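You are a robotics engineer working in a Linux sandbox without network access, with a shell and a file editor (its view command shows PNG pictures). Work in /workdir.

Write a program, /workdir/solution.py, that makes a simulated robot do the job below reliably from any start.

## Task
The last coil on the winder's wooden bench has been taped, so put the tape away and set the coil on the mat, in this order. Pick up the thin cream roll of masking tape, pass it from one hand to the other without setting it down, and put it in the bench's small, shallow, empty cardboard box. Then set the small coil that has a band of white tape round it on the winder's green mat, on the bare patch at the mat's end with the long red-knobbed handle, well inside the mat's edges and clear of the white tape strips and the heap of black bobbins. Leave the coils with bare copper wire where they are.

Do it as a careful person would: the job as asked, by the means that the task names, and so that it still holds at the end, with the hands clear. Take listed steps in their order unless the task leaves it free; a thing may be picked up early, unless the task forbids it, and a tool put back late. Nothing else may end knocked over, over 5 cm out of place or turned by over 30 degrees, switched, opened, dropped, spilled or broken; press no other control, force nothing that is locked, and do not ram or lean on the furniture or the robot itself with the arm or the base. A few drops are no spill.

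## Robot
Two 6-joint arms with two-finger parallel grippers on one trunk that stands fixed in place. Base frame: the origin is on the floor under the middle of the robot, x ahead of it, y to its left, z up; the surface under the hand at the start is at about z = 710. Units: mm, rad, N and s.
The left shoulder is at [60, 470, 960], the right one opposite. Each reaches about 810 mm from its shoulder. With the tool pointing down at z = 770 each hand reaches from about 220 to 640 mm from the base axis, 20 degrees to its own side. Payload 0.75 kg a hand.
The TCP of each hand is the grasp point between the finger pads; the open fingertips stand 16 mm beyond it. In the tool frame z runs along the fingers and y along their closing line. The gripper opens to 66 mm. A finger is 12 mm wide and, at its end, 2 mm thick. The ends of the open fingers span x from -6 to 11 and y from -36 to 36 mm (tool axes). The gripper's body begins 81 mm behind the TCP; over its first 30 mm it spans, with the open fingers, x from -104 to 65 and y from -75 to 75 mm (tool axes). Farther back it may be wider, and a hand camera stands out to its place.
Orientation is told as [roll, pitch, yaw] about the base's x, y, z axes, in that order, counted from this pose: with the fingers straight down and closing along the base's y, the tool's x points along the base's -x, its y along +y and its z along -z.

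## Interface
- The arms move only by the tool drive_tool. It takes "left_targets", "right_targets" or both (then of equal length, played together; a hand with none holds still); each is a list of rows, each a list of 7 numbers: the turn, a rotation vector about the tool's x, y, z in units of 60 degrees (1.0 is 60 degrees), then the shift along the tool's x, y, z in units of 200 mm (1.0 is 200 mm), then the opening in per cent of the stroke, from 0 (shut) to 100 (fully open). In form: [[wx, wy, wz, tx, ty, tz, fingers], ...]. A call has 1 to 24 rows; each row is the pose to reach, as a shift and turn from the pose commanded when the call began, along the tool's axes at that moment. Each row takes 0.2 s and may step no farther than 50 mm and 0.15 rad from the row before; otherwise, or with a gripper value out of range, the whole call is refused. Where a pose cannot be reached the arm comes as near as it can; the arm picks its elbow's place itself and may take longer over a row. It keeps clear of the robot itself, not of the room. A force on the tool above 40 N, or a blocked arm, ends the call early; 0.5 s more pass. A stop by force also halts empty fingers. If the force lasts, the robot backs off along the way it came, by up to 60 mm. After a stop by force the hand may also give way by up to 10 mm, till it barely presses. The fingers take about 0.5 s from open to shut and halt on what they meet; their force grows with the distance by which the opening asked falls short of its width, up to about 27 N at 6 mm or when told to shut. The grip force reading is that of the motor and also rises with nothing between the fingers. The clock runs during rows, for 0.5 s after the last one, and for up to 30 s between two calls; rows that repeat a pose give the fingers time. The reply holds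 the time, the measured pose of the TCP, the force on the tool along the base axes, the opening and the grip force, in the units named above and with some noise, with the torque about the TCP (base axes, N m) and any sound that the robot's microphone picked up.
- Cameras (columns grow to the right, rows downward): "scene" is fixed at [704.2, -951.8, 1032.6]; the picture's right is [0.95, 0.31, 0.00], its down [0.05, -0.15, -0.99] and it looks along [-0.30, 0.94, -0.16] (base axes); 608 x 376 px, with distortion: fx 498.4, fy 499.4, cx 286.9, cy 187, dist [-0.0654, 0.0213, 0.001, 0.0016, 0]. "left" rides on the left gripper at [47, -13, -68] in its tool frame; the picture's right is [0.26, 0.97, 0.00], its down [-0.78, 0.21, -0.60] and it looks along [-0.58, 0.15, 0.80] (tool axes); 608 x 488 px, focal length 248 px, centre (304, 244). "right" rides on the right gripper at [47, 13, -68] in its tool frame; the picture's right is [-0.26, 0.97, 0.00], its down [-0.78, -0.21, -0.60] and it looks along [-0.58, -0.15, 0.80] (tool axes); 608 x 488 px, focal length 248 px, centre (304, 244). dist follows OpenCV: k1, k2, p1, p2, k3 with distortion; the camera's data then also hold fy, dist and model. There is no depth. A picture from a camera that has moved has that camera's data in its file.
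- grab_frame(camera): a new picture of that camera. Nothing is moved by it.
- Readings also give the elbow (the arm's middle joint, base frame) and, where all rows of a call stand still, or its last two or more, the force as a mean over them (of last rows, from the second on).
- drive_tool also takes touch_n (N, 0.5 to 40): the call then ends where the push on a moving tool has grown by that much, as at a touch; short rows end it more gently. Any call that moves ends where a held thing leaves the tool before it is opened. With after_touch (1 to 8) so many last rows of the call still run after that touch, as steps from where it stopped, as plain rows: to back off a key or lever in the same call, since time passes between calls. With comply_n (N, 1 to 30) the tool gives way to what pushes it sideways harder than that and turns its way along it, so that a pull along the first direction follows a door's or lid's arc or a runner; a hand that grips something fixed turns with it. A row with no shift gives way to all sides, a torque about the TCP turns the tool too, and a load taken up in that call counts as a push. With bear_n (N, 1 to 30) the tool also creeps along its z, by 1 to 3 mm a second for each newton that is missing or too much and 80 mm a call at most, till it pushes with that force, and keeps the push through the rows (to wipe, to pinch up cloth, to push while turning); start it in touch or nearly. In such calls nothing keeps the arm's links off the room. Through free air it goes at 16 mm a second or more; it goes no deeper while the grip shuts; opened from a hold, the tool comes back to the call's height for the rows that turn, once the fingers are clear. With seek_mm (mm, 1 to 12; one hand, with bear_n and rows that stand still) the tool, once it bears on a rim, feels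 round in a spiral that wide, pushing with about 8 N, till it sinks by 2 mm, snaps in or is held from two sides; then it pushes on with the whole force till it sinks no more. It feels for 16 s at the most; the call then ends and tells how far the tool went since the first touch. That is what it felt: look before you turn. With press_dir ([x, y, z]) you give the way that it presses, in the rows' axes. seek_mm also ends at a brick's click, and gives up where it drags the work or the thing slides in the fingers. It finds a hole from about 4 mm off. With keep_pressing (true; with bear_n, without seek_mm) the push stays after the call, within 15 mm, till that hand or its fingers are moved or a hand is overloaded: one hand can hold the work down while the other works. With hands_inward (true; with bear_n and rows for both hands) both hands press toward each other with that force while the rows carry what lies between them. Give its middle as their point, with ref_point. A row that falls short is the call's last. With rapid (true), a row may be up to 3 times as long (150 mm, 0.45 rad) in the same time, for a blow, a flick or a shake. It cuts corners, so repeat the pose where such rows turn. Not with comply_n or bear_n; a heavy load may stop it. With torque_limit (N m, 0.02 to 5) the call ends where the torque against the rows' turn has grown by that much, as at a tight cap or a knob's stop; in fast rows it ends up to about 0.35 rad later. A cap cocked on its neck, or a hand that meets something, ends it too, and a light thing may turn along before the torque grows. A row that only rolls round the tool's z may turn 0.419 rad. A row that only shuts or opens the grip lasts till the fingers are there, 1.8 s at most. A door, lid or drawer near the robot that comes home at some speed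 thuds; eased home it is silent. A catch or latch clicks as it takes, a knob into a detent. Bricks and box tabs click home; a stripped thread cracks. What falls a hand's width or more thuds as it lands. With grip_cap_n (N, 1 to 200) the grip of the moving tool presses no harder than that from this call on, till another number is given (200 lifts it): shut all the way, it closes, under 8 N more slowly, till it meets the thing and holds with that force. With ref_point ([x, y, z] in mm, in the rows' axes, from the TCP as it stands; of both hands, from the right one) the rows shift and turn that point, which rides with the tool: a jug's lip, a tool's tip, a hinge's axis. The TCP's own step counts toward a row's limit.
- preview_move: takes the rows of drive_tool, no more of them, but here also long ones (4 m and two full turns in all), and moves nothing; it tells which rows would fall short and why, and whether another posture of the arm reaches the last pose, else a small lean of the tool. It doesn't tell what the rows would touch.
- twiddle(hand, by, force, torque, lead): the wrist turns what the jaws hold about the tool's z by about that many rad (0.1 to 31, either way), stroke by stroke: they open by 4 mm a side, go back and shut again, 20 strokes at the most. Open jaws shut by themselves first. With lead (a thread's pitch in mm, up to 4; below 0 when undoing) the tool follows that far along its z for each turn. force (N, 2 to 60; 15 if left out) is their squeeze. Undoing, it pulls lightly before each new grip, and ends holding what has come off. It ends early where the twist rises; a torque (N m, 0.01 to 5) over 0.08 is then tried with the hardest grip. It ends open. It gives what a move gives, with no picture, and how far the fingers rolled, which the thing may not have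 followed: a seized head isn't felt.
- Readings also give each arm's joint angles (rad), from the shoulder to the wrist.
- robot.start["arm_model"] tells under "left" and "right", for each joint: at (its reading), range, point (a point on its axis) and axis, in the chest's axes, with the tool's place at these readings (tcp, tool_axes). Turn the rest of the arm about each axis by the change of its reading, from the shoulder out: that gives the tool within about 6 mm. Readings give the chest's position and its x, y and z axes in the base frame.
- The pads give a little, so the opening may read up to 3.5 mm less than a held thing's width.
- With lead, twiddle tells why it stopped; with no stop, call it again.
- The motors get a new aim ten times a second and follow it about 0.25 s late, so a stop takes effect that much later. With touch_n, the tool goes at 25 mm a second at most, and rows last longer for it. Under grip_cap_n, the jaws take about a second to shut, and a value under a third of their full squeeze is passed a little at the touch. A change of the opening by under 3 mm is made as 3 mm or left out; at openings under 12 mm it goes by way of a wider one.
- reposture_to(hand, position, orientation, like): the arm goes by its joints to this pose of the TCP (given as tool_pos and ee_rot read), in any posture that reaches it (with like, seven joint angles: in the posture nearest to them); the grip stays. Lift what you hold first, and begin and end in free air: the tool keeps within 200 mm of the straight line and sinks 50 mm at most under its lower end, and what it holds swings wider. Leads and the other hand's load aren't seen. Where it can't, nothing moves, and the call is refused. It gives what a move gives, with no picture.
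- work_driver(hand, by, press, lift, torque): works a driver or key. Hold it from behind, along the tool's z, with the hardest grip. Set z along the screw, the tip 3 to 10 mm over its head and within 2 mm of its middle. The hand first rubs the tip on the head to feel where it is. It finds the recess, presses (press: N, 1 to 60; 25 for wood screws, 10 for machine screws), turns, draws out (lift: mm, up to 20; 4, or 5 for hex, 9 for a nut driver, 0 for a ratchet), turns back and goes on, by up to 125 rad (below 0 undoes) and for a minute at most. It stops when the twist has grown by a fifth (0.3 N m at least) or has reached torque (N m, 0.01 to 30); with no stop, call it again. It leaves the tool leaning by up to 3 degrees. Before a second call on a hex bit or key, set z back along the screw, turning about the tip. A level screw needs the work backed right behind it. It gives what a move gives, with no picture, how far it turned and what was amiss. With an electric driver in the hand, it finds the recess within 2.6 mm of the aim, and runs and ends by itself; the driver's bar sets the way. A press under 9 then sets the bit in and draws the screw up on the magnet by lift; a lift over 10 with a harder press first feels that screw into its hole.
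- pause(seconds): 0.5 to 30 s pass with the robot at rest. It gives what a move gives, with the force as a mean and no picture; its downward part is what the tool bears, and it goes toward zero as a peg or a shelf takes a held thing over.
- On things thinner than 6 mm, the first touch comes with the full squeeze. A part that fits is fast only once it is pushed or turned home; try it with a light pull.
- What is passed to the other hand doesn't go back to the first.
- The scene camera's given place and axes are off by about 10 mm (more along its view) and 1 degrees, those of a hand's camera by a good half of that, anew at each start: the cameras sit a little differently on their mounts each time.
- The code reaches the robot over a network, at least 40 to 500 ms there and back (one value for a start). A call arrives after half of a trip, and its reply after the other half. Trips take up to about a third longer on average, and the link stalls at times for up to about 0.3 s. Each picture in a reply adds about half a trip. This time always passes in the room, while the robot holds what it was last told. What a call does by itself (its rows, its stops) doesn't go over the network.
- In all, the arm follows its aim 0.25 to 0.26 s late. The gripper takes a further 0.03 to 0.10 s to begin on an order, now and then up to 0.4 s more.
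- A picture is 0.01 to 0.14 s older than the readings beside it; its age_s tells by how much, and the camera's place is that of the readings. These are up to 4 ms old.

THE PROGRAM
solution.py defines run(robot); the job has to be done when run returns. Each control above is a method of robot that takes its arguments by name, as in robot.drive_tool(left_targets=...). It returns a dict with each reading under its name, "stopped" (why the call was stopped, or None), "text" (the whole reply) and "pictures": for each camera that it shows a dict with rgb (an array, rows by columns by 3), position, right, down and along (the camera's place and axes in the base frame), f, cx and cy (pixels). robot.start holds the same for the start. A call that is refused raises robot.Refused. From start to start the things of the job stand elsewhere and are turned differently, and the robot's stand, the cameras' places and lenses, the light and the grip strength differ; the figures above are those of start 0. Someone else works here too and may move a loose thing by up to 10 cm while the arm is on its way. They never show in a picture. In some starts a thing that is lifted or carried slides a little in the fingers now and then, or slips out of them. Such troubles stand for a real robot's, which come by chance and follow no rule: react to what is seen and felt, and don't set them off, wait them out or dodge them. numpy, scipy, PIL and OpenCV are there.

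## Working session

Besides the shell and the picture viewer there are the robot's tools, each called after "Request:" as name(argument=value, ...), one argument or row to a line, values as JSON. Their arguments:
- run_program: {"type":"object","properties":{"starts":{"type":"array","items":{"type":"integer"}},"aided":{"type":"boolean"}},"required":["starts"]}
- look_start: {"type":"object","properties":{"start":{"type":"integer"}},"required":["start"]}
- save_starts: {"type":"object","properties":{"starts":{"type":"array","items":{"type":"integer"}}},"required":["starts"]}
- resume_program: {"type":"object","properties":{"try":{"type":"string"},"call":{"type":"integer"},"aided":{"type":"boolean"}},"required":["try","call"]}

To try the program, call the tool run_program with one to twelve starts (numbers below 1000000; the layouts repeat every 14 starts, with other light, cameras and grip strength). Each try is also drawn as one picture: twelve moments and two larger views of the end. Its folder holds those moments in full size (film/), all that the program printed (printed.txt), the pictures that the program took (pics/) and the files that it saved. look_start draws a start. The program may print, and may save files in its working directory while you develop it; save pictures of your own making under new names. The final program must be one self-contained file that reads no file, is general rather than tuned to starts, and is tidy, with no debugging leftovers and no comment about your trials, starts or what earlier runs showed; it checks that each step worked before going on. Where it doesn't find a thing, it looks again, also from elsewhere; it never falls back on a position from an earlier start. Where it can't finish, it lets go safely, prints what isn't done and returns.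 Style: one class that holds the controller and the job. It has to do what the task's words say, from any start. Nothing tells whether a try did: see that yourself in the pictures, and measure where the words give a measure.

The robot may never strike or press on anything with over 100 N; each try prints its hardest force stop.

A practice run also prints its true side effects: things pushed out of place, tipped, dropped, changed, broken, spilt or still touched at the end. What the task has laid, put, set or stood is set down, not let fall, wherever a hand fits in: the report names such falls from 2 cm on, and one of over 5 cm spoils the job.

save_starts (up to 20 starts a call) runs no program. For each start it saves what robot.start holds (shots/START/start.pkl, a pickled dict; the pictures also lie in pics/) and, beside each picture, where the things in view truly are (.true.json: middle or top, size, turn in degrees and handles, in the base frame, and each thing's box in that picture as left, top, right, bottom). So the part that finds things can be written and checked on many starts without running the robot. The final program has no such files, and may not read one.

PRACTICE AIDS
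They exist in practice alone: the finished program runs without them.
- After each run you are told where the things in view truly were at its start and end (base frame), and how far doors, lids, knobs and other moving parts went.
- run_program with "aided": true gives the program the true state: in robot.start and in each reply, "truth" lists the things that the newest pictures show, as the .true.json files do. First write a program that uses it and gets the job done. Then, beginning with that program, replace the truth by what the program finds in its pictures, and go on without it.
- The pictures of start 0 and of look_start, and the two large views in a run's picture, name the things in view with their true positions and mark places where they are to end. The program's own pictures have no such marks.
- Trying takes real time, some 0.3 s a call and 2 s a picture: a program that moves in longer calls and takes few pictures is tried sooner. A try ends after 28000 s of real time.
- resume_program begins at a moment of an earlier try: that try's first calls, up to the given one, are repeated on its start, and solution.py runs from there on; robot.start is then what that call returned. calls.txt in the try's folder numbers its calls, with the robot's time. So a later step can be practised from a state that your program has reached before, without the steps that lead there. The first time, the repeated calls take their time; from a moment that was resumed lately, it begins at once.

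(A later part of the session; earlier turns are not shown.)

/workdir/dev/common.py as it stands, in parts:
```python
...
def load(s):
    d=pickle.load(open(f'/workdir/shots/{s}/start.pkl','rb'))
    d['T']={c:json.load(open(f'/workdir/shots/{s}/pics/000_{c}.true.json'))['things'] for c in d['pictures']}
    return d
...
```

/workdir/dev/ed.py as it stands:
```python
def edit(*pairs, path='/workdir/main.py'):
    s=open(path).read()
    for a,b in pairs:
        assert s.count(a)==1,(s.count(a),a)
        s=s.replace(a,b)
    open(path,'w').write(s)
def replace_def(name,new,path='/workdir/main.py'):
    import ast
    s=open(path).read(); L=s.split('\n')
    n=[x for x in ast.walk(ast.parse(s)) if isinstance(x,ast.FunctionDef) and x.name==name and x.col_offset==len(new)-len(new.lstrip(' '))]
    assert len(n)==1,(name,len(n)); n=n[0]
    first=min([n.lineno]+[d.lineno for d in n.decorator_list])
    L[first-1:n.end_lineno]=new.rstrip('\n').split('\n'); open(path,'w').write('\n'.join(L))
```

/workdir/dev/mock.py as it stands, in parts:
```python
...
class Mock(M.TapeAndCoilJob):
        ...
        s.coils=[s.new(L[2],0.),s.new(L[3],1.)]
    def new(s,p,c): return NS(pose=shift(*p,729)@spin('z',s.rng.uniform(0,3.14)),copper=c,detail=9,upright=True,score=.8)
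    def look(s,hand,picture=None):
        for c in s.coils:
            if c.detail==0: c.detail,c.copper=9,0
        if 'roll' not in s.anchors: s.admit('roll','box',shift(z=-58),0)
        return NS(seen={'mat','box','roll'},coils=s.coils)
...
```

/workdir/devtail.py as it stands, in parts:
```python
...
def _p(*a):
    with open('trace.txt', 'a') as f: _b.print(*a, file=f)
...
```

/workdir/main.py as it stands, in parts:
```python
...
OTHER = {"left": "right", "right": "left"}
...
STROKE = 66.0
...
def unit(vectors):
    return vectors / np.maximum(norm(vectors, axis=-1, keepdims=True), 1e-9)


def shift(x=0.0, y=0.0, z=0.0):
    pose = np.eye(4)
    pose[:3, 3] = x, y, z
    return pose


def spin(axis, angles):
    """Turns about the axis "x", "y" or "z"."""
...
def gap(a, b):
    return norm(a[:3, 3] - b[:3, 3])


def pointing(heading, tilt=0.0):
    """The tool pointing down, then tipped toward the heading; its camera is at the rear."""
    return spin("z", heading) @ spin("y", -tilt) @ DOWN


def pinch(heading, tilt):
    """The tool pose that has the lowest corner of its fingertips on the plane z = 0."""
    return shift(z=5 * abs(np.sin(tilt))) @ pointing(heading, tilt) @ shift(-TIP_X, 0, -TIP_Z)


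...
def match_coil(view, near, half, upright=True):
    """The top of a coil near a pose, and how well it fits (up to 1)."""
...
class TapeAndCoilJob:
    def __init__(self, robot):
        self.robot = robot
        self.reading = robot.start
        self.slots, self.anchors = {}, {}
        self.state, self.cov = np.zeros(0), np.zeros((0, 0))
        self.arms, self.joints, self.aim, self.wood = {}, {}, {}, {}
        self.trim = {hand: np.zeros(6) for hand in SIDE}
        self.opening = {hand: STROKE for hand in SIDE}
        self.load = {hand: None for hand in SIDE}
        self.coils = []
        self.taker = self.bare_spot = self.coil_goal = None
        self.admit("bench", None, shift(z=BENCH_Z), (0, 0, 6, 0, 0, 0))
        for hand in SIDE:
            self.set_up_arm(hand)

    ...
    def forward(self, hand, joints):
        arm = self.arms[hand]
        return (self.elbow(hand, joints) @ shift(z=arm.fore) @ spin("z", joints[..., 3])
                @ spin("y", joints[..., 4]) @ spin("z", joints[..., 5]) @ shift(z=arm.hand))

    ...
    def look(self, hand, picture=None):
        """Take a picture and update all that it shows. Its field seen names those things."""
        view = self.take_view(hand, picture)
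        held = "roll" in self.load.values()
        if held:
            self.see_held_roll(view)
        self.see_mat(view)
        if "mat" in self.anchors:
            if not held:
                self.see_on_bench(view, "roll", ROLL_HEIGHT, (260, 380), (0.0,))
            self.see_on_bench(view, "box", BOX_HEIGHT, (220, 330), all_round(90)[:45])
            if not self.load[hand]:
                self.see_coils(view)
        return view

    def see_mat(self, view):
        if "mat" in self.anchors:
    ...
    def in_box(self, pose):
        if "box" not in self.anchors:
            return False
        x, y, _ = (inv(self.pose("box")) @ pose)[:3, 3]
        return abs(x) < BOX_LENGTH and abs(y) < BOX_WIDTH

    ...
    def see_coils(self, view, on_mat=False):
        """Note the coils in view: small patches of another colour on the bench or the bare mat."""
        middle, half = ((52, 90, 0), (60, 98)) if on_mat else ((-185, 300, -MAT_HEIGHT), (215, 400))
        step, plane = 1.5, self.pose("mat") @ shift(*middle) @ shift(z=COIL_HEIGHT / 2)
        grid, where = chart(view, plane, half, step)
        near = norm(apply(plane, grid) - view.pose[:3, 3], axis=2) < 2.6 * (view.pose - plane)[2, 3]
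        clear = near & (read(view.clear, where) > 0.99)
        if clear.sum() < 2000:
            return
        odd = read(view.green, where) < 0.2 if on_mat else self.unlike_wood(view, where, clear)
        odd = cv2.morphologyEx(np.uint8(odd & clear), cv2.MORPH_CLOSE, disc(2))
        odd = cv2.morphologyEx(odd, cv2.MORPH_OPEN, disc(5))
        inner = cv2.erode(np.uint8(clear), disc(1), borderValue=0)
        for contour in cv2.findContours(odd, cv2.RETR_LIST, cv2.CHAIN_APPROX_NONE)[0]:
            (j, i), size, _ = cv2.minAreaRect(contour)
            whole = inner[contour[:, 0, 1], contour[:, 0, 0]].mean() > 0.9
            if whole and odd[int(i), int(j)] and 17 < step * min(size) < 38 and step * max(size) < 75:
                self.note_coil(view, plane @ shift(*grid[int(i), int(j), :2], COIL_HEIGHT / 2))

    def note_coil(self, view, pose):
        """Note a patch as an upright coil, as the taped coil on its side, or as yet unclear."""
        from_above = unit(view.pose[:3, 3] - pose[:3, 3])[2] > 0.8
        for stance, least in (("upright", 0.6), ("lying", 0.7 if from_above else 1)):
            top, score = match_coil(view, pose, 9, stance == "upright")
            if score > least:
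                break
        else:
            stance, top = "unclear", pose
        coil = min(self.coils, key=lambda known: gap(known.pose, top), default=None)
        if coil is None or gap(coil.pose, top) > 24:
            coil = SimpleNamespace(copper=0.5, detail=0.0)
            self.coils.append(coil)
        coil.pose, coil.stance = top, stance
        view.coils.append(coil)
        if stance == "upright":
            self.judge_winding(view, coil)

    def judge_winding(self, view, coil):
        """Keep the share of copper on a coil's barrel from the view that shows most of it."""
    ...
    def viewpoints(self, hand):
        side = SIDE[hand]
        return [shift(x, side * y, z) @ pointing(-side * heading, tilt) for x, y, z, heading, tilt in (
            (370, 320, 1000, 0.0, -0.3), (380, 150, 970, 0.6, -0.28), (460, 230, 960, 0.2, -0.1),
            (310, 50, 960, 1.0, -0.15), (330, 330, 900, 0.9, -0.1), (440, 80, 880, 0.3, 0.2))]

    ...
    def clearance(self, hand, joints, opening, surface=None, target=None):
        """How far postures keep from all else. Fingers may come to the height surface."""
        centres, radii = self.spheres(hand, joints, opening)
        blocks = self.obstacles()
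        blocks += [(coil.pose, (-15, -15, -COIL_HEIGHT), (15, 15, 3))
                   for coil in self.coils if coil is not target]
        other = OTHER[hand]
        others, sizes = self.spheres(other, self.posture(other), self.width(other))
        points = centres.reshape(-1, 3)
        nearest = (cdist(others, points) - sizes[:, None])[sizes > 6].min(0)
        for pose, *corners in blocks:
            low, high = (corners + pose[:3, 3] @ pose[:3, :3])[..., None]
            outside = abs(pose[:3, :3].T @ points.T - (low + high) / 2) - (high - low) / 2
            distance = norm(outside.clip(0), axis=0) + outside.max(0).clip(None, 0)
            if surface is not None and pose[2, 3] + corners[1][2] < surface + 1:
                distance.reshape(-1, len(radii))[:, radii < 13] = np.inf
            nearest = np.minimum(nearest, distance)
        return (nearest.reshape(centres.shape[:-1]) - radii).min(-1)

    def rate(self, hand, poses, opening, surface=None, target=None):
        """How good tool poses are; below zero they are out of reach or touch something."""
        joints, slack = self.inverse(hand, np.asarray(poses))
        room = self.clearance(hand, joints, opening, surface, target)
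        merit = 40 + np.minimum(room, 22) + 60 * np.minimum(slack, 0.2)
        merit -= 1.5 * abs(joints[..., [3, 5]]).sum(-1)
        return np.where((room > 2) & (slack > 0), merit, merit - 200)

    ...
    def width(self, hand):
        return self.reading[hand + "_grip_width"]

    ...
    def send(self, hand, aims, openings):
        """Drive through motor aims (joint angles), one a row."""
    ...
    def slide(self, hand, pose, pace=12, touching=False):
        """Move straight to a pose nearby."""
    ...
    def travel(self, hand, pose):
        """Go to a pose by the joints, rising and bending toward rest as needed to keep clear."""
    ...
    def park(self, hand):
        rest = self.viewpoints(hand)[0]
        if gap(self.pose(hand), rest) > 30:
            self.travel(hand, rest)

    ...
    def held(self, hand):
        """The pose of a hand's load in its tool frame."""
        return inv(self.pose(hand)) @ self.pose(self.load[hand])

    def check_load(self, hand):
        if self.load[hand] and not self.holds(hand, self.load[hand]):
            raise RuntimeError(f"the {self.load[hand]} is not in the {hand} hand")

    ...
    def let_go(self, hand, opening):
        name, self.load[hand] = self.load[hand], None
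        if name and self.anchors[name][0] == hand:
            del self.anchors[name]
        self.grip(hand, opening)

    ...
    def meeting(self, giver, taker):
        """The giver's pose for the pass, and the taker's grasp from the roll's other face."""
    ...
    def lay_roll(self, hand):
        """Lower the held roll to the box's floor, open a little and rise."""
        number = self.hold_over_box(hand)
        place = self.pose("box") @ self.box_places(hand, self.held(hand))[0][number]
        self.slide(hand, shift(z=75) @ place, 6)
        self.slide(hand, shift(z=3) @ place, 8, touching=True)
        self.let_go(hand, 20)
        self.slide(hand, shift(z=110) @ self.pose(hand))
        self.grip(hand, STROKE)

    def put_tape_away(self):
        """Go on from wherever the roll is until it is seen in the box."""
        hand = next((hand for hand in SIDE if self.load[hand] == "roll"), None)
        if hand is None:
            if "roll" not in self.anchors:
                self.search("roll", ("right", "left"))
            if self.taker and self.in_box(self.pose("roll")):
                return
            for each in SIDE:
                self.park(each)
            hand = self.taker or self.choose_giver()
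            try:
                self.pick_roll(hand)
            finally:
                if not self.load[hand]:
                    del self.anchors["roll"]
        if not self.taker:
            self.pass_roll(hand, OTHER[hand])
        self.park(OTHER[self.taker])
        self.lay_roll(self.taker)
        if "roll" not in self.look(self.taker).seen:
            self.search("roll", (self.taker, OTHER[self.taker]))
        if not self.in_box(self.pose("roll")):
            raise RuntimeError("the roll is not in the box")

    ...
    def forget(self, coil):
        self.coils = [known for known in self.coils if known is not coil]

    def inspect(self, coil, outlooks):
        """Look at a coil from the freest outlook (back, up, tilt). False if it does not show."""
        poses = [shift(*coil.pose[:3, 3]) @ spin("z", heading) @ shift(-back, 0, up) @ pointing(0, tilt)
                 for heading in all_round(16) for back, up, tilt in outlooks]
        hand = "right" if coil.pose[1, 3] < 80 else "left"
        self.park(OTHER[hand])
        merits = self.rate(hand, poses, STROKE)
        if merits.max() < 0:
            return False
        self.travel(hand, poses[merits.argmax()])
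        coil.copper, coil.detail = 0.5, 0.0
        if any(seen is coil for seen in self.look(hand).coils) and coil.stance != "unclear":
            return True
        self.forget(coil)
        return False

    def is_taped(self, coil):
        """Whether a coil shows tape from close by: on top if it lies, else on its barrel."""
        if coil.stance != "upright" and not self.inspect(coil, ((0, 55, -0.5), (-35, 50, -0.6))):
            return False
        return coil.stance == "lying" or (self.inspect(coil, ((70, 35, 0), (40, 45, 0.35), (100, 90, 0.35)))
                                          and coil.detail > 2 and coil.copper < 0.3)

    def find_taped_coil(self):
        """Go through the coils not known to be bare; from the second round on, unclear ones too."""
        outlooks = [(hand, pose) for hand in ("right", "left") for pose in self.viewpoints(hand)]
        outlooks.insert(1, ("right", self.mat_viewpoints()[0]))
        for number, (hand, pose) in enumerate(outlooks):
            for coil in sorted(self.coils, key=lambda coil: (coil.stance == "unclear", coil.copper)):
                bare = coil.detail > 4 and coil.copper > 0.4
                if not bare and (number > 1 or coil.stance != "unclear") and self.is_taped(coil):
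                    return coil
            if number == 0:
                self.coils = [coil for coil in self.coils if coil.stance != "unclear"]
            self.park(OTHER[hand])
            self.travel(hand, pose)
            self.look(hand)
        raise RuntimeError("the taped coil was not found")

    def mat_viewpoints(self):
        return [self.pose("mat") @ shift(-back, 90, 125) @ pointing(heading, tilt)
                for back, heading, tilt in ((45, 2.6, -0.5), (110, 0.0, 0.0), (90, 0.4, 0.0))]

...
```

```bash
cd /workdir && python - <<'E'
import sys; sys.path[:0]=['dev']
from ed import *
replace_def('note_coil','''    def note_coil(self, view, pose):
        """Note a patch. Its stance is "upright", "lying" (only with tape) or, if unclear, None."""
        from_above = unit(view.pose[:3, 3] - pose[:3, 3])[2] > 0.8
        for stance, least in (("upright", 0.6), ("lying", 0.7 if from_above else 1)):
            top, score = match_coil(view, pose, 9, stance == "upright")
            if score > least:
                break
        else:
            stance, top = None, pose
        coil = min(self.coils, key=lambda known: gap(known.pose, top), default=None)
        if coil is None or gap(coil.pose, top) > 24:
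            coil = SimpleNamespace(stance=None, copper=0.5, detail=0.0)
            self.coils.append(coil)
        coil.pose, coil.stance = top, stance or coil.stance
        view.coils.append(coil)
        if stance == "upright":
            self.judge_winding(view, coil)
''')
replace_def('inspect','''    def inspect(self, coil, outlooks):
        """Look at a coil from one of the freest outlooks (back, up, tilt). False if none shows."""
        poses = [shift(*coil.pose[:3, 3]) @ spin("z", heading) @ shift(-back, 0, up) @ pointing(0, tilt)
                 for heading in all_round(16) for back, up, tilt in outlooks]
        hand = "right" if coil.pose[1, 3] < 80 else "left"
        self.park(OTHER[hand])
        merits = self.rate(hand, poses, STROKE) + self.random.uniform(0, 4, len(poses))
        if merits.max() < 0:
            return False
        self.travel(hand, poses[merits.argmax()])
        coil.stance, coil.copper, coil.detail = None, 0.5, 0.0
        self.look(hand)
        if not coil.stance:
            self.forget(coil)
        return bool(coil.stance)
''')
replace_def('find_taped_coil','''    def find_taped_coil(self):
        """Inspect the coils not known to be bare, looking for more from one place after another."""
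        places = [(hand, pose) for hand in ("right", "left") for pose in self.viewpoints(hand)]
        places.insert(1, ("right", self.mat_viewpoints()[0]))
        self.coils = [coil for coil in self.coils if coil.stance]
        for number, (hand, pose) in enumerate(places):
            for coil in sorted(self.coils, key=lambda coil: (not coil.stance, coil.copper)):
                bare = coil.detail > 4 and coil.copper > 0.4
                if not bare and (coil.stance or number > 1) and self.is_taped(coil):
                    return coil
            self.park(OTHER[hand])
            self.travel(hand, pose)
            self.look(hand)
        raise RuntimeError("the taped coil was not found")
''')
edit(('for coil in self.coils if coil is not target]','for coil in self.coils if coil.stance and coil is not target]'),
('''        self.taker = self.bare_spot = self.coil_goal = None
''','''        self.taker = self.bare_spot = self.coil_goal = None
        self.laying_tried = False
        self.random = np.random.default_rng(0)
'''),
('''                self.see_coils(view)
''','''                self.see_coils(view)
                if self.coil_goal is not None:
                    self.see_coils(view, on_mat=True)
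'''),
('''            if self.taker and self.in_box(self.pose("roll")):
                return
''','''            if self.taker and self.in_box(self.pose("roll")):
                if self.laying_tried:
                    return
                self.laying_tried = True  # It fell in: take it up once more, to lay it down.
'''),
('''        self.let_go(hand, 20)
''','''        self.laying_tried = True
        self.let_go(hand, 20)
'''))
E
sed -i "s/upright=True,score=.8/stance='upright'/; s/c.detail,c.copper=9,0/c.detail,c.copper,c.stance=9,0,'upright'/" dev/mock.py
cat > dev/inj_mix.py <<'E'


def _inject(J, rec):
    """PLAN: list of faults by layout-independent index"""
    key = int(abs(rec.start['left_tool_pos'][0]) * 10)
    rng = np.random.default_rng(key)
    c = rec.truth.get('coil') or rec.truth.get('roll')
    plan = list(PLAN(rec))
    _p('PLAN', plan)
    if 'notape' in plan: J.put_tape_away = lambda: None
    def drop(hand):
        _p('DROP at', J.pose(hand)[:3, 3]); w = J.width(hand) + 8
        J.send(hand, [J.aim[hand]] * 12, [w] * 4 + [0] * 8); _p('TRUE', rec.truth.get(J.load[hand])); J.check_load(hand)
    def take(n):
        if n in plan: plan.remove(n); return True
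    over, passing, setting = J.hold_over_box, J.pass_roll, J.set_coil
    def hold(hand):
        n = over(hand)
        if take('takerbox'): drop(hand)
        if take('takerrim'): J.slide(hand, shift(*rng.choice([-1, 1]) * 45 * J.pose('box')[:3, 1]) @ J.pose(hand)); drop(hand)
        return n
    def pas(g, t):
        if take('giver'): J.travel(g, J.meeting(g, t)[0]); drop(g)
        passing(g, t)
        if take('taker'): drop(t)
    def lay(hand):
        if take('lie'):
            H = J.held(hand); tilt = np.arctan2(inv(H)[0, 2], -inv(H)[2, 2]); t2 = -np.sign(tilt) * 0.72
            g = shift(6 * np.tan(t2), 0, 10) @ pinch(0, t2)
            poses = np.array([J.pose('bench') @ shift(x, y) @ spin('z', yaw) @ g for x in (400, 440) for y in (-170, -240, -300) for yaw in all_round(12)])
            m = J.rate(hand, poses, 44, J.pose('bench')[2, 3]) + rng.uniform(0, 8, len(poses))
            m -= 100 * (norm(poses[:, :2, 3] - J.pose('roll')[:2, 3], axis=1) < 90)
            P = poses[m.argmax()]; J.travel(hand, shift(z=40) @ P); J.slide(hand, P, 6, touching=True)
            J.let_go(hand, 50); J.slide(hand, P @ shift(z=-50)); J.load[hand] = None; _p('TRUE', rec.truth.get('coil')); raise RuntimeError('laid')
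        if take('low'): drop(hand)
        if take('mat'):
            place = J.coil_goal @ inv(J.held(hand)); J.travel(hand, shift(-70, 0, 45) @ J.pose("mat") @ place); J.slide(hand, shift(z=30) @ J.pose("mat") @ place); drop(hand)
        setting(hand)
    J.hold_over_box, J.pass_roll, J.set_coil = hold, pas, lay


def _layout(rec):
    t = rec.start['truth']; t = t['things'] if isinstance(t, dict) else t
    p = [x for x in t if x['name'] == 'started masking tape roll'][0]['centre'][:2]
    L = {0: (550, -203), 1: (558, -154), 2: (535, -112), 3: (503, -29), 4: (518, -40), 5: (356, -92), 6: (431, -216), 7: (503, -91), 8: (382, -224), 9: (481, -97), 11: (412, -226), 12: (406, -151), 13: (467, 40)}
    return min(L, key=lambda k: norm(np.subtract(L[k], p)))
E
cat > dev/plan.py <<'E'
def PLAN(rec):
    return {0: ['takerbox', 'lie'], 8: ['giver', 'mat'], 5: ['taker', 'low'], 7: ['giver', 'lie', 'mat']}[_layout(rec)]
E
cat main.py devtail.py dev/inj_mix.py dev/plan.py > solution.py; python dev/mock.py 0 52
```

```text
22 9 b [479. -99.] [ 343. -137.  113.] [ 245. -245.] [ 554. -346.] RuntimeError('there is no free way to take the coil to the mat') in ['plan_coil'] (10, 'pass_roll') (-0.0, 2, 'lay_roll', 1027)
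25 12 b [467.  40.] [327. -41. -96.] [ 273. -211.] [ 550. -299.]  (4, 'pass_roll') (0.18, 1, 'pick_roll', 954)
1 failed
```

Request:
run_program(
  starts=[0,8,5,7],
  aided=true,
)

```text
start 0: the program ran to its end; ended at 0 s after 0 calls; force stops 0; side effects: none; picture: runs/017_start0/film.png
truly, at the start (base frame, mm): started masking tape roll middle [550.0, -203.0, 714.0], turned -63.0 degrees; empty packing box middle [328.0, 27.0, 745.0], turned -28.0 degrees; taped coil middle [428.0, -291.0, 719.0], turned -122.0 degrees; green mat top [655.0, -305.0, 800.0], turned -90.0 degrees; tape strip middle [610.0, 17.0, 800.0], turned -87.0 degrees; tape strip middle [609.0, -27.0, 800.0], turned -86.0 degrees; tape strip middle [609.0, -41.0, 800.0], turned -86.0 degrees; wound coil middle [698.0, -326.0, 937.0], turned -90.0 degrees; wound coil middle [698.0, 74.0, 937.0], turned -90.0 degrees; wound coil middle [698.0, -26.0, 937.0], turned -90.0 degrees; loosely wound reject coil middle [259.0, -420.0, 719.0], turned -90.0 degrees; tape strip end middle [678.0, 23.0, 805.0], turned to 71.7 degrees (shut 0.0, open 110.0); wound coil middle [698.0, 174.0, 937.0], turned -90.0 degrees; wound coil middle [698.0, -126.0, 937.0], turned -90.0 degrees; tape strip end middle [681.0, -62.0, 800.0], turned to -0.0 degrees (shut 0.0, open 110.0); wound coil middle [698.0, -226.0, 937.0], turned -90.0 degrees
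truly, at the end (base frame, mm): started masking tape roll middle [550.0, -203.0, 714.0], turned -63.0 degrees; empty packing box middle [328.0, 27.0, 745.0], turned -28.0 degrees; taped coil middle [428.0, -291.0, 719.0], turned -122.0 degrees; green mat top [655.0, -305.0, 800.0], turned -90.0 degrees; tape strip middle [610.0, 17.0, 800.0], turned -87.0 degrees; tape strip middle [609.0, -27.0, 800.0], turned -86.0 degrees; tape strip middle [609.0, -41.0, 800.0], turned -86.0 degrees; wound coil middle [698.0, -326.0, 937.0], turned -90.0 degrees; wound coil middle [698.0, 74.0, 937.0], turned -90.0 degrees; wound coil middle [698.0, -26.0, 937.0], turned -90.0 degrees; loosely wound reject coil middle [259.0, -420.0, 719.0], turned -90.0 degrees; tape strip end middle [678.0, 23.0, 805.0], turned to 71.7 degrees (shut 0.0, open 110.0); wound coil middle [698.0, 174.0, 937.0], turned -90.0 degrees; wound coil middle [698.0, -126.0, 937.0], turned -90.0 degrees; tape strip end middle [681.0, -62.0, 800.0], turned to -0.0 degrees (shut 0.0, open 110.0); wound coil middle [698.0, -226.0, 937.0], turned -90.0 degrees
truly, parts that move: tape strip end turns from 0 (shut) to 110 (open) degrees: 71.7 at the start, 71.7 to 71.7 on the way, 71.7 at the end; tape strip end turns from 0 (shut) to 110 (open) degrees: -0 at the start, -0 to -0 on the way, -0 at the end
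Traceback (most recent call last):
  File "solution.py", line 1350, in run
    J.run()
    ~~~~~^^
  File "solution.py", line 1238, in run
    self.look(hand, self.robot.start["pictures"][hand])
    ~~~~~~~~~^^^^^^^^^^^^^^^^^^^^^^^^^^^^^^^^^^^^^^^^^^
  File "solution.py", line 1312, in f
    if after: after(out, *a, **k)
              ~~~~~^^^^^^^^^^^^^^
  File "solution.py", line 1330, in looked
    *[f"c{c.pose[:2, 3]}{c.stance[:2]}/{c.copper if c.copper is None else round(c.copper, 2)}/{c.detail:.0f}" for c in v.coils])
                         ~~~~~~~~^^^^
TypeError: 'NoneType' object is not subscriptable

start 8: the program ran to its end; ended at 99 s after 39 calls; force stops 0; side effects: tape roll is still touched; picture: runs/017_start8/film.png
truly, at the start (base frame, mm): started masking tape roll middle [382.0, -224.0, 714.0], turned -155.0 degrees; empty packing box middle [371.0, 90.0, 745.0], turned 161.0 degrees; taped coil middle [478.0, -316.0, 719.0], turned -5.0 degrees; green mat top [605.0, -305.0, 800.0], turned -90.0 degrees; loosely wound reject coil middle [328.0, -420.0, 719.0], turned -90.0 degrees; wound coil middle [648.0, -326.0, 937.0], turned -90.0 degrees; wound coil middle [648.0, -226.0, 937.0], turned -90.0 degrees; wound coil middle [648.0, 74.0, 937.0], turned -90.0 degrees; wound coil middle [648.0, -26.0, 937.0], turned -90.0 degrees; tape strip middle [557.0, -70.0, 800.0], turned -86.0 degrees; tape strip middle [557.0, -85.0, 800.0], turned -86.0 degrees; tape strip middle [560.0, -100.0, 800.0], turned -86.0 degrees; wound coil middle [648.0, 174.0, 937.0], turned -90.0 degrees; wound coil middle [648.0, -126.0, 937.0], turned -90.0 degrees; tape strip length middle [572.0, -128.0, 800.0], turned to -0.1 degrees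 (shut 0.0, open 110.0); tape strip length middle [584.0, -112.0, 800.0], turned to 0.1 degrees (shut 0.0, open 110.0)
truly, at the end (base frame, mm): started masking tape roll middle [413.0, 4.0, 934.0], turned -6.0 degrees; empty packing box middle [371.0, 90.0, 745.0], turned 161.0 degrees; taped coil middle [478.0, -316.0, 719.0], turned -5.0 degrees; green mat top [605.0, -305.0, 800.0], turned -90.0 degrees; wound coil middle [648.0, 74.0, 937.0], turned -90.0 degrees; wound coil middle [648.0, -26.0, 937.0], turned -90.0 degrees; wound coil middle [648.0, 174.0, 937.0], turned -90.0 degrees; wound coil middle [648.0, -126.0, 937.0], turned -90.0 degrees; empty bobbin middle [693.0, 76.0, 812.0], turned 41.0 degrees; empty bobbin middle [702.0, 55.0, 812.0], turned 44.0 degrees; empty bobbin middle [720.0, 37.0, 809.0], turned 17.0 degrees; empty bobbin middle [732.0, 65.0, 812.0], turned 10.0 degrees; empty bobbin middle [730.0, 13.0, 812.0], turned 3.0 degrees; empty bobbin middle [730.0, -30.0, 812.0], turned 166.0 degrees; empty bobbin middle [745.0, 41.0, 812.0], turned 108.0 degrees; empty bobbin middle [705.0, -104.0, 809.0], turned 133.0 degrees
truly, parts that move: tape strip length turns from 0 (shut) to 110 (open) degrees: -0.1 at the start, -0.1 to -0.1 on the way, -0.1 at the end; tape strip length turns from 0 (shut) to 110 (open) degrees: 0.1 at the start, 0.1 to 0.1 on the way, 0.1 at the end; turret clamp lever turns from 0 (shut) to 55 (open) degrees: -0 at the start, -0 to -0 on the way, -0 at the end; emergency stop knob slides from 0 (shut) to 7 (open) mm: 0 at the start, 0 to 0 on the way, 0 at the end; green start button slides from 0 (shut) to 4 (open) mm: -0 at the start, -0 to -0 on the way, -0 at the end; tape strip length turns from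 0 (shut) to 110 (open) degrees: -0.1 at the start, -0.1 to -0.1 on the way, -0.1 at the end; tape strip length turns from 0 (shut) to 110 (open) degrees: -0.1 at the start, -0.1 to -0.1 on the way, -0.1 at the end; tape strip length turns from 0 (shut) to 110 (open) degrees: 0.1 at the start, 0.1 to 0.1 on the way, 0.1 at the end
Traceback (most recent call last):
  File "solution.py", line 1350, in run
    J.run()
    ~~~~~^^
  File "solution.py", line 1246, in run
    trouble = self.attempt(step)
  File "solution.py", line 1229, in attempt
    step()
    ~~~~^^
  File "solution.py", line 1049, in put_tape_away
    self.pass_roll(hand, OTHER[hand])
    ~~~~~~~~~~~~~~^^^^^^^^^^^^^^^^^^^
  File "solution.py", line 1379, in pas
    passing(g, t)
    ~~~~~~~^^^^^^
  File "solution.py", line 1309, in f
    out = g(*a, **k)
  File "solution.py", line 977, in pass_roll
    if "roll" not in self.look(taker).seen:
                     ~~~~~~~~~^^^^^^^
  File "solution.py", line 1312, in f
    if after: after(out, *a, **k)
              ~~~~~^^^^^^^^^^^^^^
  File "solution.py", line 1330, in looked
    *[f"c{c.pose[:2, 3]}{c.stance[:2]}/{c.copper if c.copper is None else round(c.copper, 2)}/{c.detail:.0f}" for c in v.coils])
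                         ~~~~~~~~^^^^
TypeError: 'NoneType' object is not subscriptable

start 5: the program ran to its end; ended at 208 s after 76 calls; force stops 0; side effects: none; picture: runs/017_start5/film.png
truly, at the start (base frame, mm): started masking tape roll middle [356.0, -92.0, 714.0], turned 15.0 degrees; empty packing box middle [381.0, 162.0, 745.0], turned 52.0 degrees; taped coil middle [328.0, -194.0, 719.0], turned 169.0 degrees; green mat top [605.0, -205.0, 800.0], turned -90.0 degrees; tape strip middle [557.0, 88.0, 800.0], turned -87.0 degrees; tape strip middle [559.0, 73.0, 800.0], turned -86.0 degrees; tape strip middle [559.0, 59.0, 800.0], turned -86.0 degrees; tape strip middle [559.0, 44.0, 800.0], turned -86.0 degrees; tape strip middle [558.0, 103.0, 800.0], turned -87.0 degrees; tape strip middle [557.0, 30.0, 800.0], turned -86.0 degrees; tape strip middle [556.0, 132.0, 800.0], turned -87.0 degrees; tape strip middle [560.0, 117.0, 800.0], turned -87.0 degrees; tape strip middle [557.0, 15.0, 800.0], turned -86.0 degrees; tape strip length middle [569.0, 89.0, 800.0], turned to -0.1 degrees (shut 0.0, open 110.0); tape strip length middle [571.0, 74.0, 800.0], turned to -0.1 degrees (shut 0.0, open 110.0); tape strip length middle [571.0, 59.0, 800.0], turned to -0.1 degrees (shut 0.0, open 110.0)
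truly, at the end (base frame, mm): started masking tape roll middle [390.0, 167.0, 718.0], turned 24.0 degrees; empty packing box middle [381.0, 162.0, 745.0], turned 52.0 degrees; taped coil middle [379.0, -156.0, 719.0], turned 98.0 degrees; green mat top [605.0, -205.0, 800.0], turned -90.0 degrees; loosely wound reject coil middle [260.0, -320.0, 719.0], turned -90.0 degrees; tape strip middle [557.0, 263.0, 800.0], turned -86.0 degrees; tape strip middle [559.0, 249.0, 800.0], turned -86.0 degrees; wound coil middle [648.0, 274.0, 937.0], turned -90.0 degrees; tape strip length middle [569.0, 264.0, 800.0], turned to -0.1 degrees (shut 0.0, open 110.0); tape strip length middle [571.0, 250.0, 800.0], turned to -0.1 degrees (shut 0.0, open 110.0); tape strip length middle [581.0, 265.0, 800.0], turned to 0.1 degrees (shut 0.0, open 110.0); tape strip length middle [583.0, 250.0, 800.0], turned to 0.1 degrees (shut 0.0, open 110.0); tape strip length middle [593.0, 266.0, 800.0], turned to 0.0 degrees (shut 0.0, open 110.0); tape strip length middle [595.0, 251.0, 800.0], turned to -0.0 degrees (shut 0.0, open 110.0); tape strip middle [559.0, 176.0, 800.0], turned -86.0 degrees; tape strip length middle [605.0, 266.0, 800.0], turned to -0.0 degrees (shut 0.0, open 110.0)
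truly, parts that move: tape strip length turns from 0 (shut) to 110 (open) degrees: -0.1 at the start, -0.1 to -0.1 on the way, -0.1 at the end; tape strip length turns from 0 (shut) to 110 (open) degrees: -0.1 at the start, -0.1 to -0.1 on the way, -0.1 at the end; tape strip length turns from 0 (shut) to 110 (open) degrees: -0.1 at the start, -0.1 to -0.1 on the way, -0.1 at the end; turret clamp lever turns from 0 (shut) to 55 (open) degrees: -0 at the start, -0 to -0 on the way, -0 at the end; tape strip length turns from 0 (shut) to 110 (open) degrees: -0.1 at the start, -0.1 to -0.1 on the way, -0.1 at the end; tape strip length turns from 0 (shut) to 110 (open) degrees: -0.1 at the start, -0.1 to -0.1 on the way, -0.1 at the end; tape strip length turns from 0 (shut) to 110 (open) degrees: -0.1 at the start, -0.1 to -0.1 on the way, -0.1 at the end; tape strip length turns from 0 (shut) to 110 (open) degrees: -0.1 at the start, -0.1 to -0.1 on the way, -0.1 at the end
Trouble: the coil is not in the right hand
Traceback (most recent call last):
  File "solution.py", line 1350, in run
    J.run()
    ~~~~~^^
  File "solution.py", line 1246, in run
    trouble = self.attempt(step)
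  File "solution.py", line 1229, in attempt
    step()
    ~~~~^^
  File "solution.py", line 1189, in put_coil_on_mat
    self.pick_coil(hand)
    ~~~~~~~~~~~~~~^^^^^^
  File "solution.py", line 1309, in f
    out = g(*a, **k)
  File "solution.py", line 1153, in pick_coil
    coil = self.find_taped_coil()
  File "solution.py", line 1093, in find_taped_coil
    if not bare and (coil.stance or number > 1) and self.is_taped(coil):
                                                    ~~~~~~~~~~~~~^^^^^^
  File "solution.py", line 1082, in is_taped
    return coil.stance == "lying" or (self.inspect(coil, ((70, 35, 0), (40, 45, 0.35), (100, 90, 0.35)))
                                      ~~~~~~~~~~~~^^^^^^^^^^^^^^^^^^^^^^^^^^^^^^^^^^^^^^^^^^^^^^^^^^^^^^
  File "solution.py", line 1309, in f
    out = g(*a, **k)
  File "solution.py", line 1073, in inspect
    self.look(hand)
    ~~~~~~~~~^^^^^^
  File "solution.py", line 1312, in f
    if after: after(out, *a, **k)
              ~~~~~^^^^^^^^^^^^^^
  File "solution.py", line 1330, in looked
    *[f"c{c.pose[:2, 3]}{c.stance[:2]}/{c.copper if c.copper is None else round(c.copper, 2)}/{c.detail:.0f}" for c in v.coils])
                         ~~~~~~~~^^^^
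TypeError: 'NoneType' object is not subscriptable

start 7: the program ran to its end; ended at 309 s after 116 calls; force stops 0; side effects: none; picture: runs/017_start7/film.png
truly, at the start (base frame, mm): started masking tape roll middle [503.0, -91.0, 714.0], turned -75.0 degrees; empty packing box middle [295.0, -11.0, 745.0], turned 156.0 degrees; taped coil middle [477.0, -187.0, 719.0], turned 167.0 degrees; green mat top [605.0, -205.0, 800.0], turned -90.0 degrees; wound coil middle [648.0, -226.0, 937.0], turned -90.0 degrees; loosely wound reject coil middle [372.0, -320.0, 719.0], turned -90.0 degrees; wound coil middle [648.0, -126.0, 937.0], turned -90.0 degrees; tape strip middle [557.0, 30.0, 800.0], turned -86.0 degrees; tape strip middle [559.0, 44.0, 800.0], turned -86.0 degrees; tape strip middle [557.0, 15.0, 800.0], turned -86.0 degrees; tape strip middle [560.0, 0.0, 800.0], turned -86.0 degrees; tape strip length middle [569.0, 31.0, 800.0], turned to -0.1 degrees (shut 0.0, open 110.0); tape strip length middle [571.0, 45.0, 800.0], turned to -0.1 degrees (shut 0.0, open 110.0); tape strip length middle [571.0, 59.0, 800.0], turned to -0.1 degrees (shut 0.0, open 110.0); wound coil middle [648.0, 74.0, 937.0], turned -90.0 degrees; wound coil middle [648.0, -26.0, 937.0], turned -90.0 degrees
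truly, at the end (base frame, mm): started masking tape roll middle [304.0, -11.0, 718.0], turned 152.0 degrees; empty packing box middle [295.0, -11.0, 745.0], turned 156.0 degrees; taped coil middle [443.0, -172.0, 723.0], turned 179.0 degrees; green mat top [605.0, -205.0, 800.0], turned -90.0 degrees; loosely wound reject coil middle [372.0, -320.0, 719.0], turned -90.0 degrees; empty bobbin middle [694.0, -178.0, 812.0], turned -91.0 degrees; empty bobbin middle [700.0, -154.0, 812.0], turned -11.0 degrees; wound coil middle [648.0, -126.0, 937.0], turned -90.0 degrees; empty bobbin middle [699.0, -132.0, 812.0], turned -15.0 degrees; wound coil middle [648.0, -226.0, 937.0], turned -90.0 degrees; empty bobbin middle [697.0, -230.0, 812.0], turned 4.0 degrees; empty bobbin middle [688.0, -77.0, 812.0], turned -86.0 degrees; empty bobbin middle [697.0, -88.0, 829.0], turned 45.0 degrees; wound coil middle [648.0, 274.0, 937.0], turned -90.0 degrees; wound coil middle [648.0, -26.0, 937.0], turned -90.0 degrees; empty bobbin middle [726.0, -61.0, 831.0], turned -79.0 degrees
truly, parts that move: tape strip length turns from 0 (shut) to 110 (open) degrees: -0.1 at the start, -0.1 to -0.1 on the way, -0.1 at the end; tape strip length turns from 0 (shut) to 110 (open) degrees: -0.1 at the start, -0.1 to -0.1 on the way, -0.1 at the end; tape strip length turns from 0 (shut) to 110 (open) degrees: -0.1 at the start, -0.1 to -0.1 on the way, -0.1 at the end; turret clamp lever turns from 0 (shut) to 55 (open) degrees: -0 at the start, -0 to -0 on the way, -0 at the end; emergency stop knob slides from 0 (shut) to 7 (open) mm: 0 at the start, 0 to 0 on the way, 0 at the end; tape strip length turns from 0 (shut) to 110 (open) degrees: -0.1 at the start, -0.1 to -0 on the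 way, -0.1 at the end; tape strip length turns from 0 (shut) to 110 (open) degrees: -0.1 at the start, -0.1 to -0.1 on the way, -0.1 at the end; tape strip length turns from 0 (shut) to 110 (open) degrees: 0.1 at the start, 0.1 to 0.1 on the way, 0.1 at the end
Trouble: the right hand was stopped: stopped in row 24 (right hand): the held thing left the tool; the commanded pose is now the measured one
Trouble: laid
Traceback (most recent call last):
  File "solution.py", line 1350, in run
    J.run()
    ~~~~~^^
  File "solution.py", line 1246, in run
    trouble = self.attempt(step)
  File "solution.py", line 1229, in attempt
    step()
    ~~~~^^
  File "solution.py", line 1189, in put_coil_on_mat
    self.pick_coil(hand)
    ~~~~~~~~~~~~~~^^^^^^
  File "solution.py", line 1309, in f
    out = g(*a, **k)
  File "solution.py", line 1153, in pick_coil
    coil = self.find_taped_coil()
  File "solution.py", line 1093, in find_taped_coil
    if not bare and (coil.stance or number > 1) and self.is_taped(coil):
                                                    ~~~~~~~~~~~~~^^^^^^
  File "solution.py", line 1080, in is_taped
    if coil.stance != "upright" and not self.inspect(coil, ((0, 55, -0.5), (-35, 50, -0.6))):
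                                        ~~~~~~~~~~~~^^^^^^^^^^^^^^^^^^^^^^^^^^^^^^^^^^^^^^^^
  File "solution.py", line 1309, in f
    out = g(*a, **k)
  File "solution.py", line 1073, in inspect
    self.look(hand)
    ~~~~~~~~~^^^^^^
  File "solution.py", line 1312, in f
    if after: after(out, *a, **k)
              ~~~~~^^^^^^^^^^^^^^
  File "solution.py", line 1330, in looked
    *[f"c{c.pose[:2, 3]}{c.stance[:2]}/{c.copper if c.copper is None else round(c.copper, 2)}/{c.detail:.0f}" for c in v.coils])
                         ~~~~~~~~^^^^
TypeError: 'NoneType' object is not subscriptable
```

```bash
cd /workdir && sed -i 's/{c.stance\[:2\]}/{str(c.stance)[:2]}/' devtail.py; grep -n -B12 -A32 "left the tool" runs/017_start7/trace.txt | cut -c1-200 | sed 's/ F \[.*\] w/ w/'; grep -n -A3 DROP runs/017_start[578]/trace.txt | cut -c1-180
```

```text
17-[14 t=35]   look right ['roll'] roll[0.5 2.8 1.5] box[1.1 3.2 1.5] mat[-1.9  1.9  1.5] z711.5 
18-[15 t=38]   grip right 36 -> 36.1 0.1 F [3.1, 2.7, -2.6]
19-[16 t=41]   move right [468.3 -62.5 762.2] miss [-2.3 -0.5 -1.8] w 36.1  
20-[17 t=41]   look right ['roll'] roll[-0.3  2.2  1.2] box[0.4 3.1 1.3] mat[-3.2  1.3  1.3] z711.3 
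21-[18 t=44]   move right [468.6 -64.4 742.8] miss [-1.2 -1.8 -1.9] w 36.1  
22-[19 t=44]   look right ['roll'] roll[-0.6  2.   1.5] box[0.2 3.1 1.6] mat[-3.6  0.9  1.6] z711.6 
23-[20 t=47]   move right [470.6 -60.7 731. ] miss [1.1 2.2 2. ] w 36.1 T 
24-[21 t=49]   grip right 18 -> 18.0 0.0 F [9.8, 9.7, -3.3]
25-[22 t=52]   move right [471.1 -61.3 729. ] miss [1.6 1.5 3. ] w 17.8 T 
26-[23 t=54]   grip right 0 -> 5.5 27.2 F [2.3, 2.9, -0.2]
27-[24 t=56]   move right [470.6 -61.4 758.7] miss [-0.4  0.1 -0.5] w 5.5  
28-[25 t=56]   look right ['roll'] roll[-4.9  5.   2.8] box[0.2 3.1 1.6] mat[-3.6  0.9  1.5] z711.5 held [  2.6 -36.1   7.6] n [-11.3  -0.4]
29:Trouble: the right hand was stopped: stopped in row 24 (right hand): the held thing left the tool; the commanded pose is now the measured one
30-[27 t=64] RECOVER
31-[28 t=66]   grip right 14.0 -> 14.1 0.2 F [2.9, 1.8, 5.1]
32-[29 t=69]   grip right 66.0 -> 66.0 0.0 F [-1.4, -2.2, 2.7]
33-[29 t=69] SEARCH roll
34-[31 t=77]   move right [ 368.9 -322.1  999.2] miss [-1.1 -2.1 -0.8] w 66.0  
35-[32 t=77]   look right ['mat'] box[-0.   3.   1.7] mat[-3.7  1.1  1.7] z711.7  c[ 371.2 -317.7]up/0.38/1
36-[33 t=82]   move right [ 379.7 -148.   969.6] miss [-0.3  2.  -0.4] w 66.0  
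37-[34 t=82]   look right ['box', 'mat'] box[0.1 2.8 1.9] mat[-3.6  0.7  1.8] z711.8  c[ 476.1 -185.3]up/0.5/0 c[ 370.5 -317.6]up/0.4/1
38-[35 t=86]   move right [ 460.7 -229.5  961. ] miss [0.7 0.5 1. ] w 66.0  
39-[36 t=86]   look right ['mat', 'roll'] roll[-1.1  1.5  1.7]tilt180 box[0.  2.7 1.7] mat[-3.4  1.1  1.6] z711.7  c[ 475.6 -185.6]up/0.5/0 c[ 370.7 -317.9]up/0.4/1
40-[37 t=90]   move right [ 369.1 -321.9 1001.2] miss [-0.9 -1.9  1.2] w 66.0  
41-[37 t=90] PICK_ROLL left
42-[39 t=97]   move left [402.3  87.9 795.3] miss [-1.  -0.5 -2.4] w 66.0  
43-[40 t=97]   look left ['box', 'roll'] roll[-0.  -0.8 -0.1]tilt180 box[1.1 2.1 0. ] mat[-1.8 -0.1 -0. ] z710.0  c[ 471.2 -174.8]up/0.5/0
44-[41 t=99]   grip left 36 -> 36.1 0.1 F [3.7, -3.9, -2.5]
45-[42 t=103]   move left [403.6  85.5 759.6] miss [-0.8 -0.7 -1.3] w 36.1  
46-[43 t=103]   look left ['roll'] roll[ 0.4 -1.1 -0.1]tilt180 box[ 1.4  2.  -0.1] mat[-1.6 -0.4 -0.1] z709.9 
47-[44 t=106]   move left [405.4  86.9 740.8] miss [ 0.6  1.  -1.1] w 36.1  
48-[45 t=106]   look left ['roll'] roll[ 0.4 -1.2  0.1]tilt180 box[1.5 2.  0.1] mat[-1.6 -0.4  0.1] z710.1 
49-[46 t=109]   move left [405.   86.3 726.2] miss [0.2 0.4 0.1] w 36.1 T 
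50-[47 t=111]   grip left 18 -> 18.0 0.0 F [-1.1, 1.0, -2.0]
51-[48 t=113]   move left [405.3  85.  726. ] miss [ 0.5 -0.9  3. ] w 18.0 T 
52-[49 t=115]   grip left 0 -> 5.9 27.5 F [-6.0, 7.0, 0.1]
53-[50 t=117]   move left [404.4  85.6 756.8] miss [-0.3  0.9  0.5] w 5.9  
54-[51 t=117]   look left ['roll'] roll[-4.6 -0.8 -0.5]tilt180 box[1.5 2.  0.1] mat[-1.6 -0.5  0.1] z710.1 held [ 4.8 36.5  8.2] n [ 1.  -0.8]
55-[51 t=117] PASS_ROLL left right
56-[53 t=129]   move left [363.9   9.2 932.6] miss [ 0.3  0.6 -2.4] w 5.7  
57-[55 t=137]   move right [436.7 -75.7 920.6] miss [-0.2  0.6 -2.8] w 66.0  
58-[56 t=137]   look right ['box', 'roll'] roll[-5.1 -0.1 -1.7]tilt91 box[1.2 2.  0.3] mat[-1.3 -0.1  0.3] z710.3 held [ 4.3 36.5  7.4] n [-2.5 -3.6]
59-[57 t=140]   grip right 36 -> 36.1 0.0 F [1.9, 0.7, -3.1]
60-[58 t=143]   move right [439.4 -47.6 922.8] miss [-0.3  0.5  0.2] w 36.1  
61-[59 t=143]   look right ['roll'] roll[-6.3  2.6 -0.9]tilt91 box[1.  1.8 0.4] mat[-1.6 -0.3  0.4] z710.4 held [ 4.3 35.9  5.2] n [ 0.6 -2.7]
runs/017_start5/trace.txt:43:DROP at [435.8   9.7 937. ]
runs/017_start5/trace.txt-44-TRUE {'name': 'started masking tape roll', 'centre': [405.0, 10.0, 927.0], 'size': [92.0, 92.0, 8.0], 'yaw': 168.0, 'tilt': 90, 'foot_top_z': [866.0, 9
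runs/017_start5/trace.txt-45-[43 t=111]   move right [ 368.5 -320.5 1003.1] miss [-1.5 -0.5  3.1] F [4.2, 0.2, 2.5] w 65.6  
runs/017_start5/trace.txt-46-[43 t=111] LAY_ROLL left
--
runs/017_start5/trace.txt:72:DROP at [ 334.7 -154.   779.1]
runs/017_start5/trace.txt-73-TRUE {'name': 'taped coil', 'centre': [379.0, -156.0, 719.0], 'size': [26.0, 24.0, 19.0], 'yaw': 98.0, 'tilt': 0, 'foot_top_z': [710.0, 729.0]}
runs/017_start5/trace.txt-74-Trouble: the coil is not in the right hand
runs/017_start5/trace.txt-75-[71 t=193] RECOVER
--
runs/017_start8/trace.txt:30:DROP at [365.2  -7.5 933.9]
runs/017_start8/trace.txt-31-TRUE {'name': 'started masking tape roll', 'centre': [415.0, 3.0, 933.0], 'size': [92.0, 92.0, 8.0], 'yaw': -11.0, 'tilt': 89, 'foot_top_z': [884.0, 98
runs/017_start8/trace.txt-32-[32 t=81] PASS_ROLL right left
runs/017_start8/trace.txt-33-[33 t=83]   move right [362.4  -7.  932.8] miss [-1.2  0.2  0.1] F [-2.5, -2.1, 0.3] w 7.6  
```

```bash
cd /workdir && python - <<'E'
import sys; sys.path[:0]=['dev']
from ed import *
edit(("""    J.hold_over_box, J.pass_roll""","""    if 'nocoil' in plan: J.put_coil_on_mat = lambda: None
    follow = J.follow
    def fol(hand, path, pace, touching=False):
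        if J.load[hand] == 'roll' and pace == 30 and take('carry2' if J.taker else 'carry'):
            Z = -J.forward(hand, path)[:, 2, 2]; c = np.cos(rng.uniform(0.3, 0.95))
            k = max(3, np.argmax(Z > c) if J.taker else np.argmax(Z < c))
            follow(hand, path[:k], pace); _p('DROP at', J.pose(hand)[:3, 3], 'tilt %.0f' % np.degrees(np.arccos(Z[k])))
            J.send(hand, [J.aim[hand]] * 22, [20] * 14 + [0] * 8); _p('TRUE', rec.truth.get('roll')); J.check_load(hand); path = path[k:]
        follow(hand, path, pace, touching)
    J.follow = fol
    J.hold_over_box, J.pass_roll"""),path='/workdir/dev/inj_mix.py')
E
cat > dev/plan.py <<'E'
def PLAN(rec):
    return {0: ['takerbox', 'lie'], 7: ['notape', 'lie', 'mat', 'low']}.get(_layout(rec), ['nocoil'] + ['carry'] * 4 + ['carry2'])
E
cat main.py devtail.py dev/inj_mix.py dev/plan.py > solution.py
```

```text
(no output)
```

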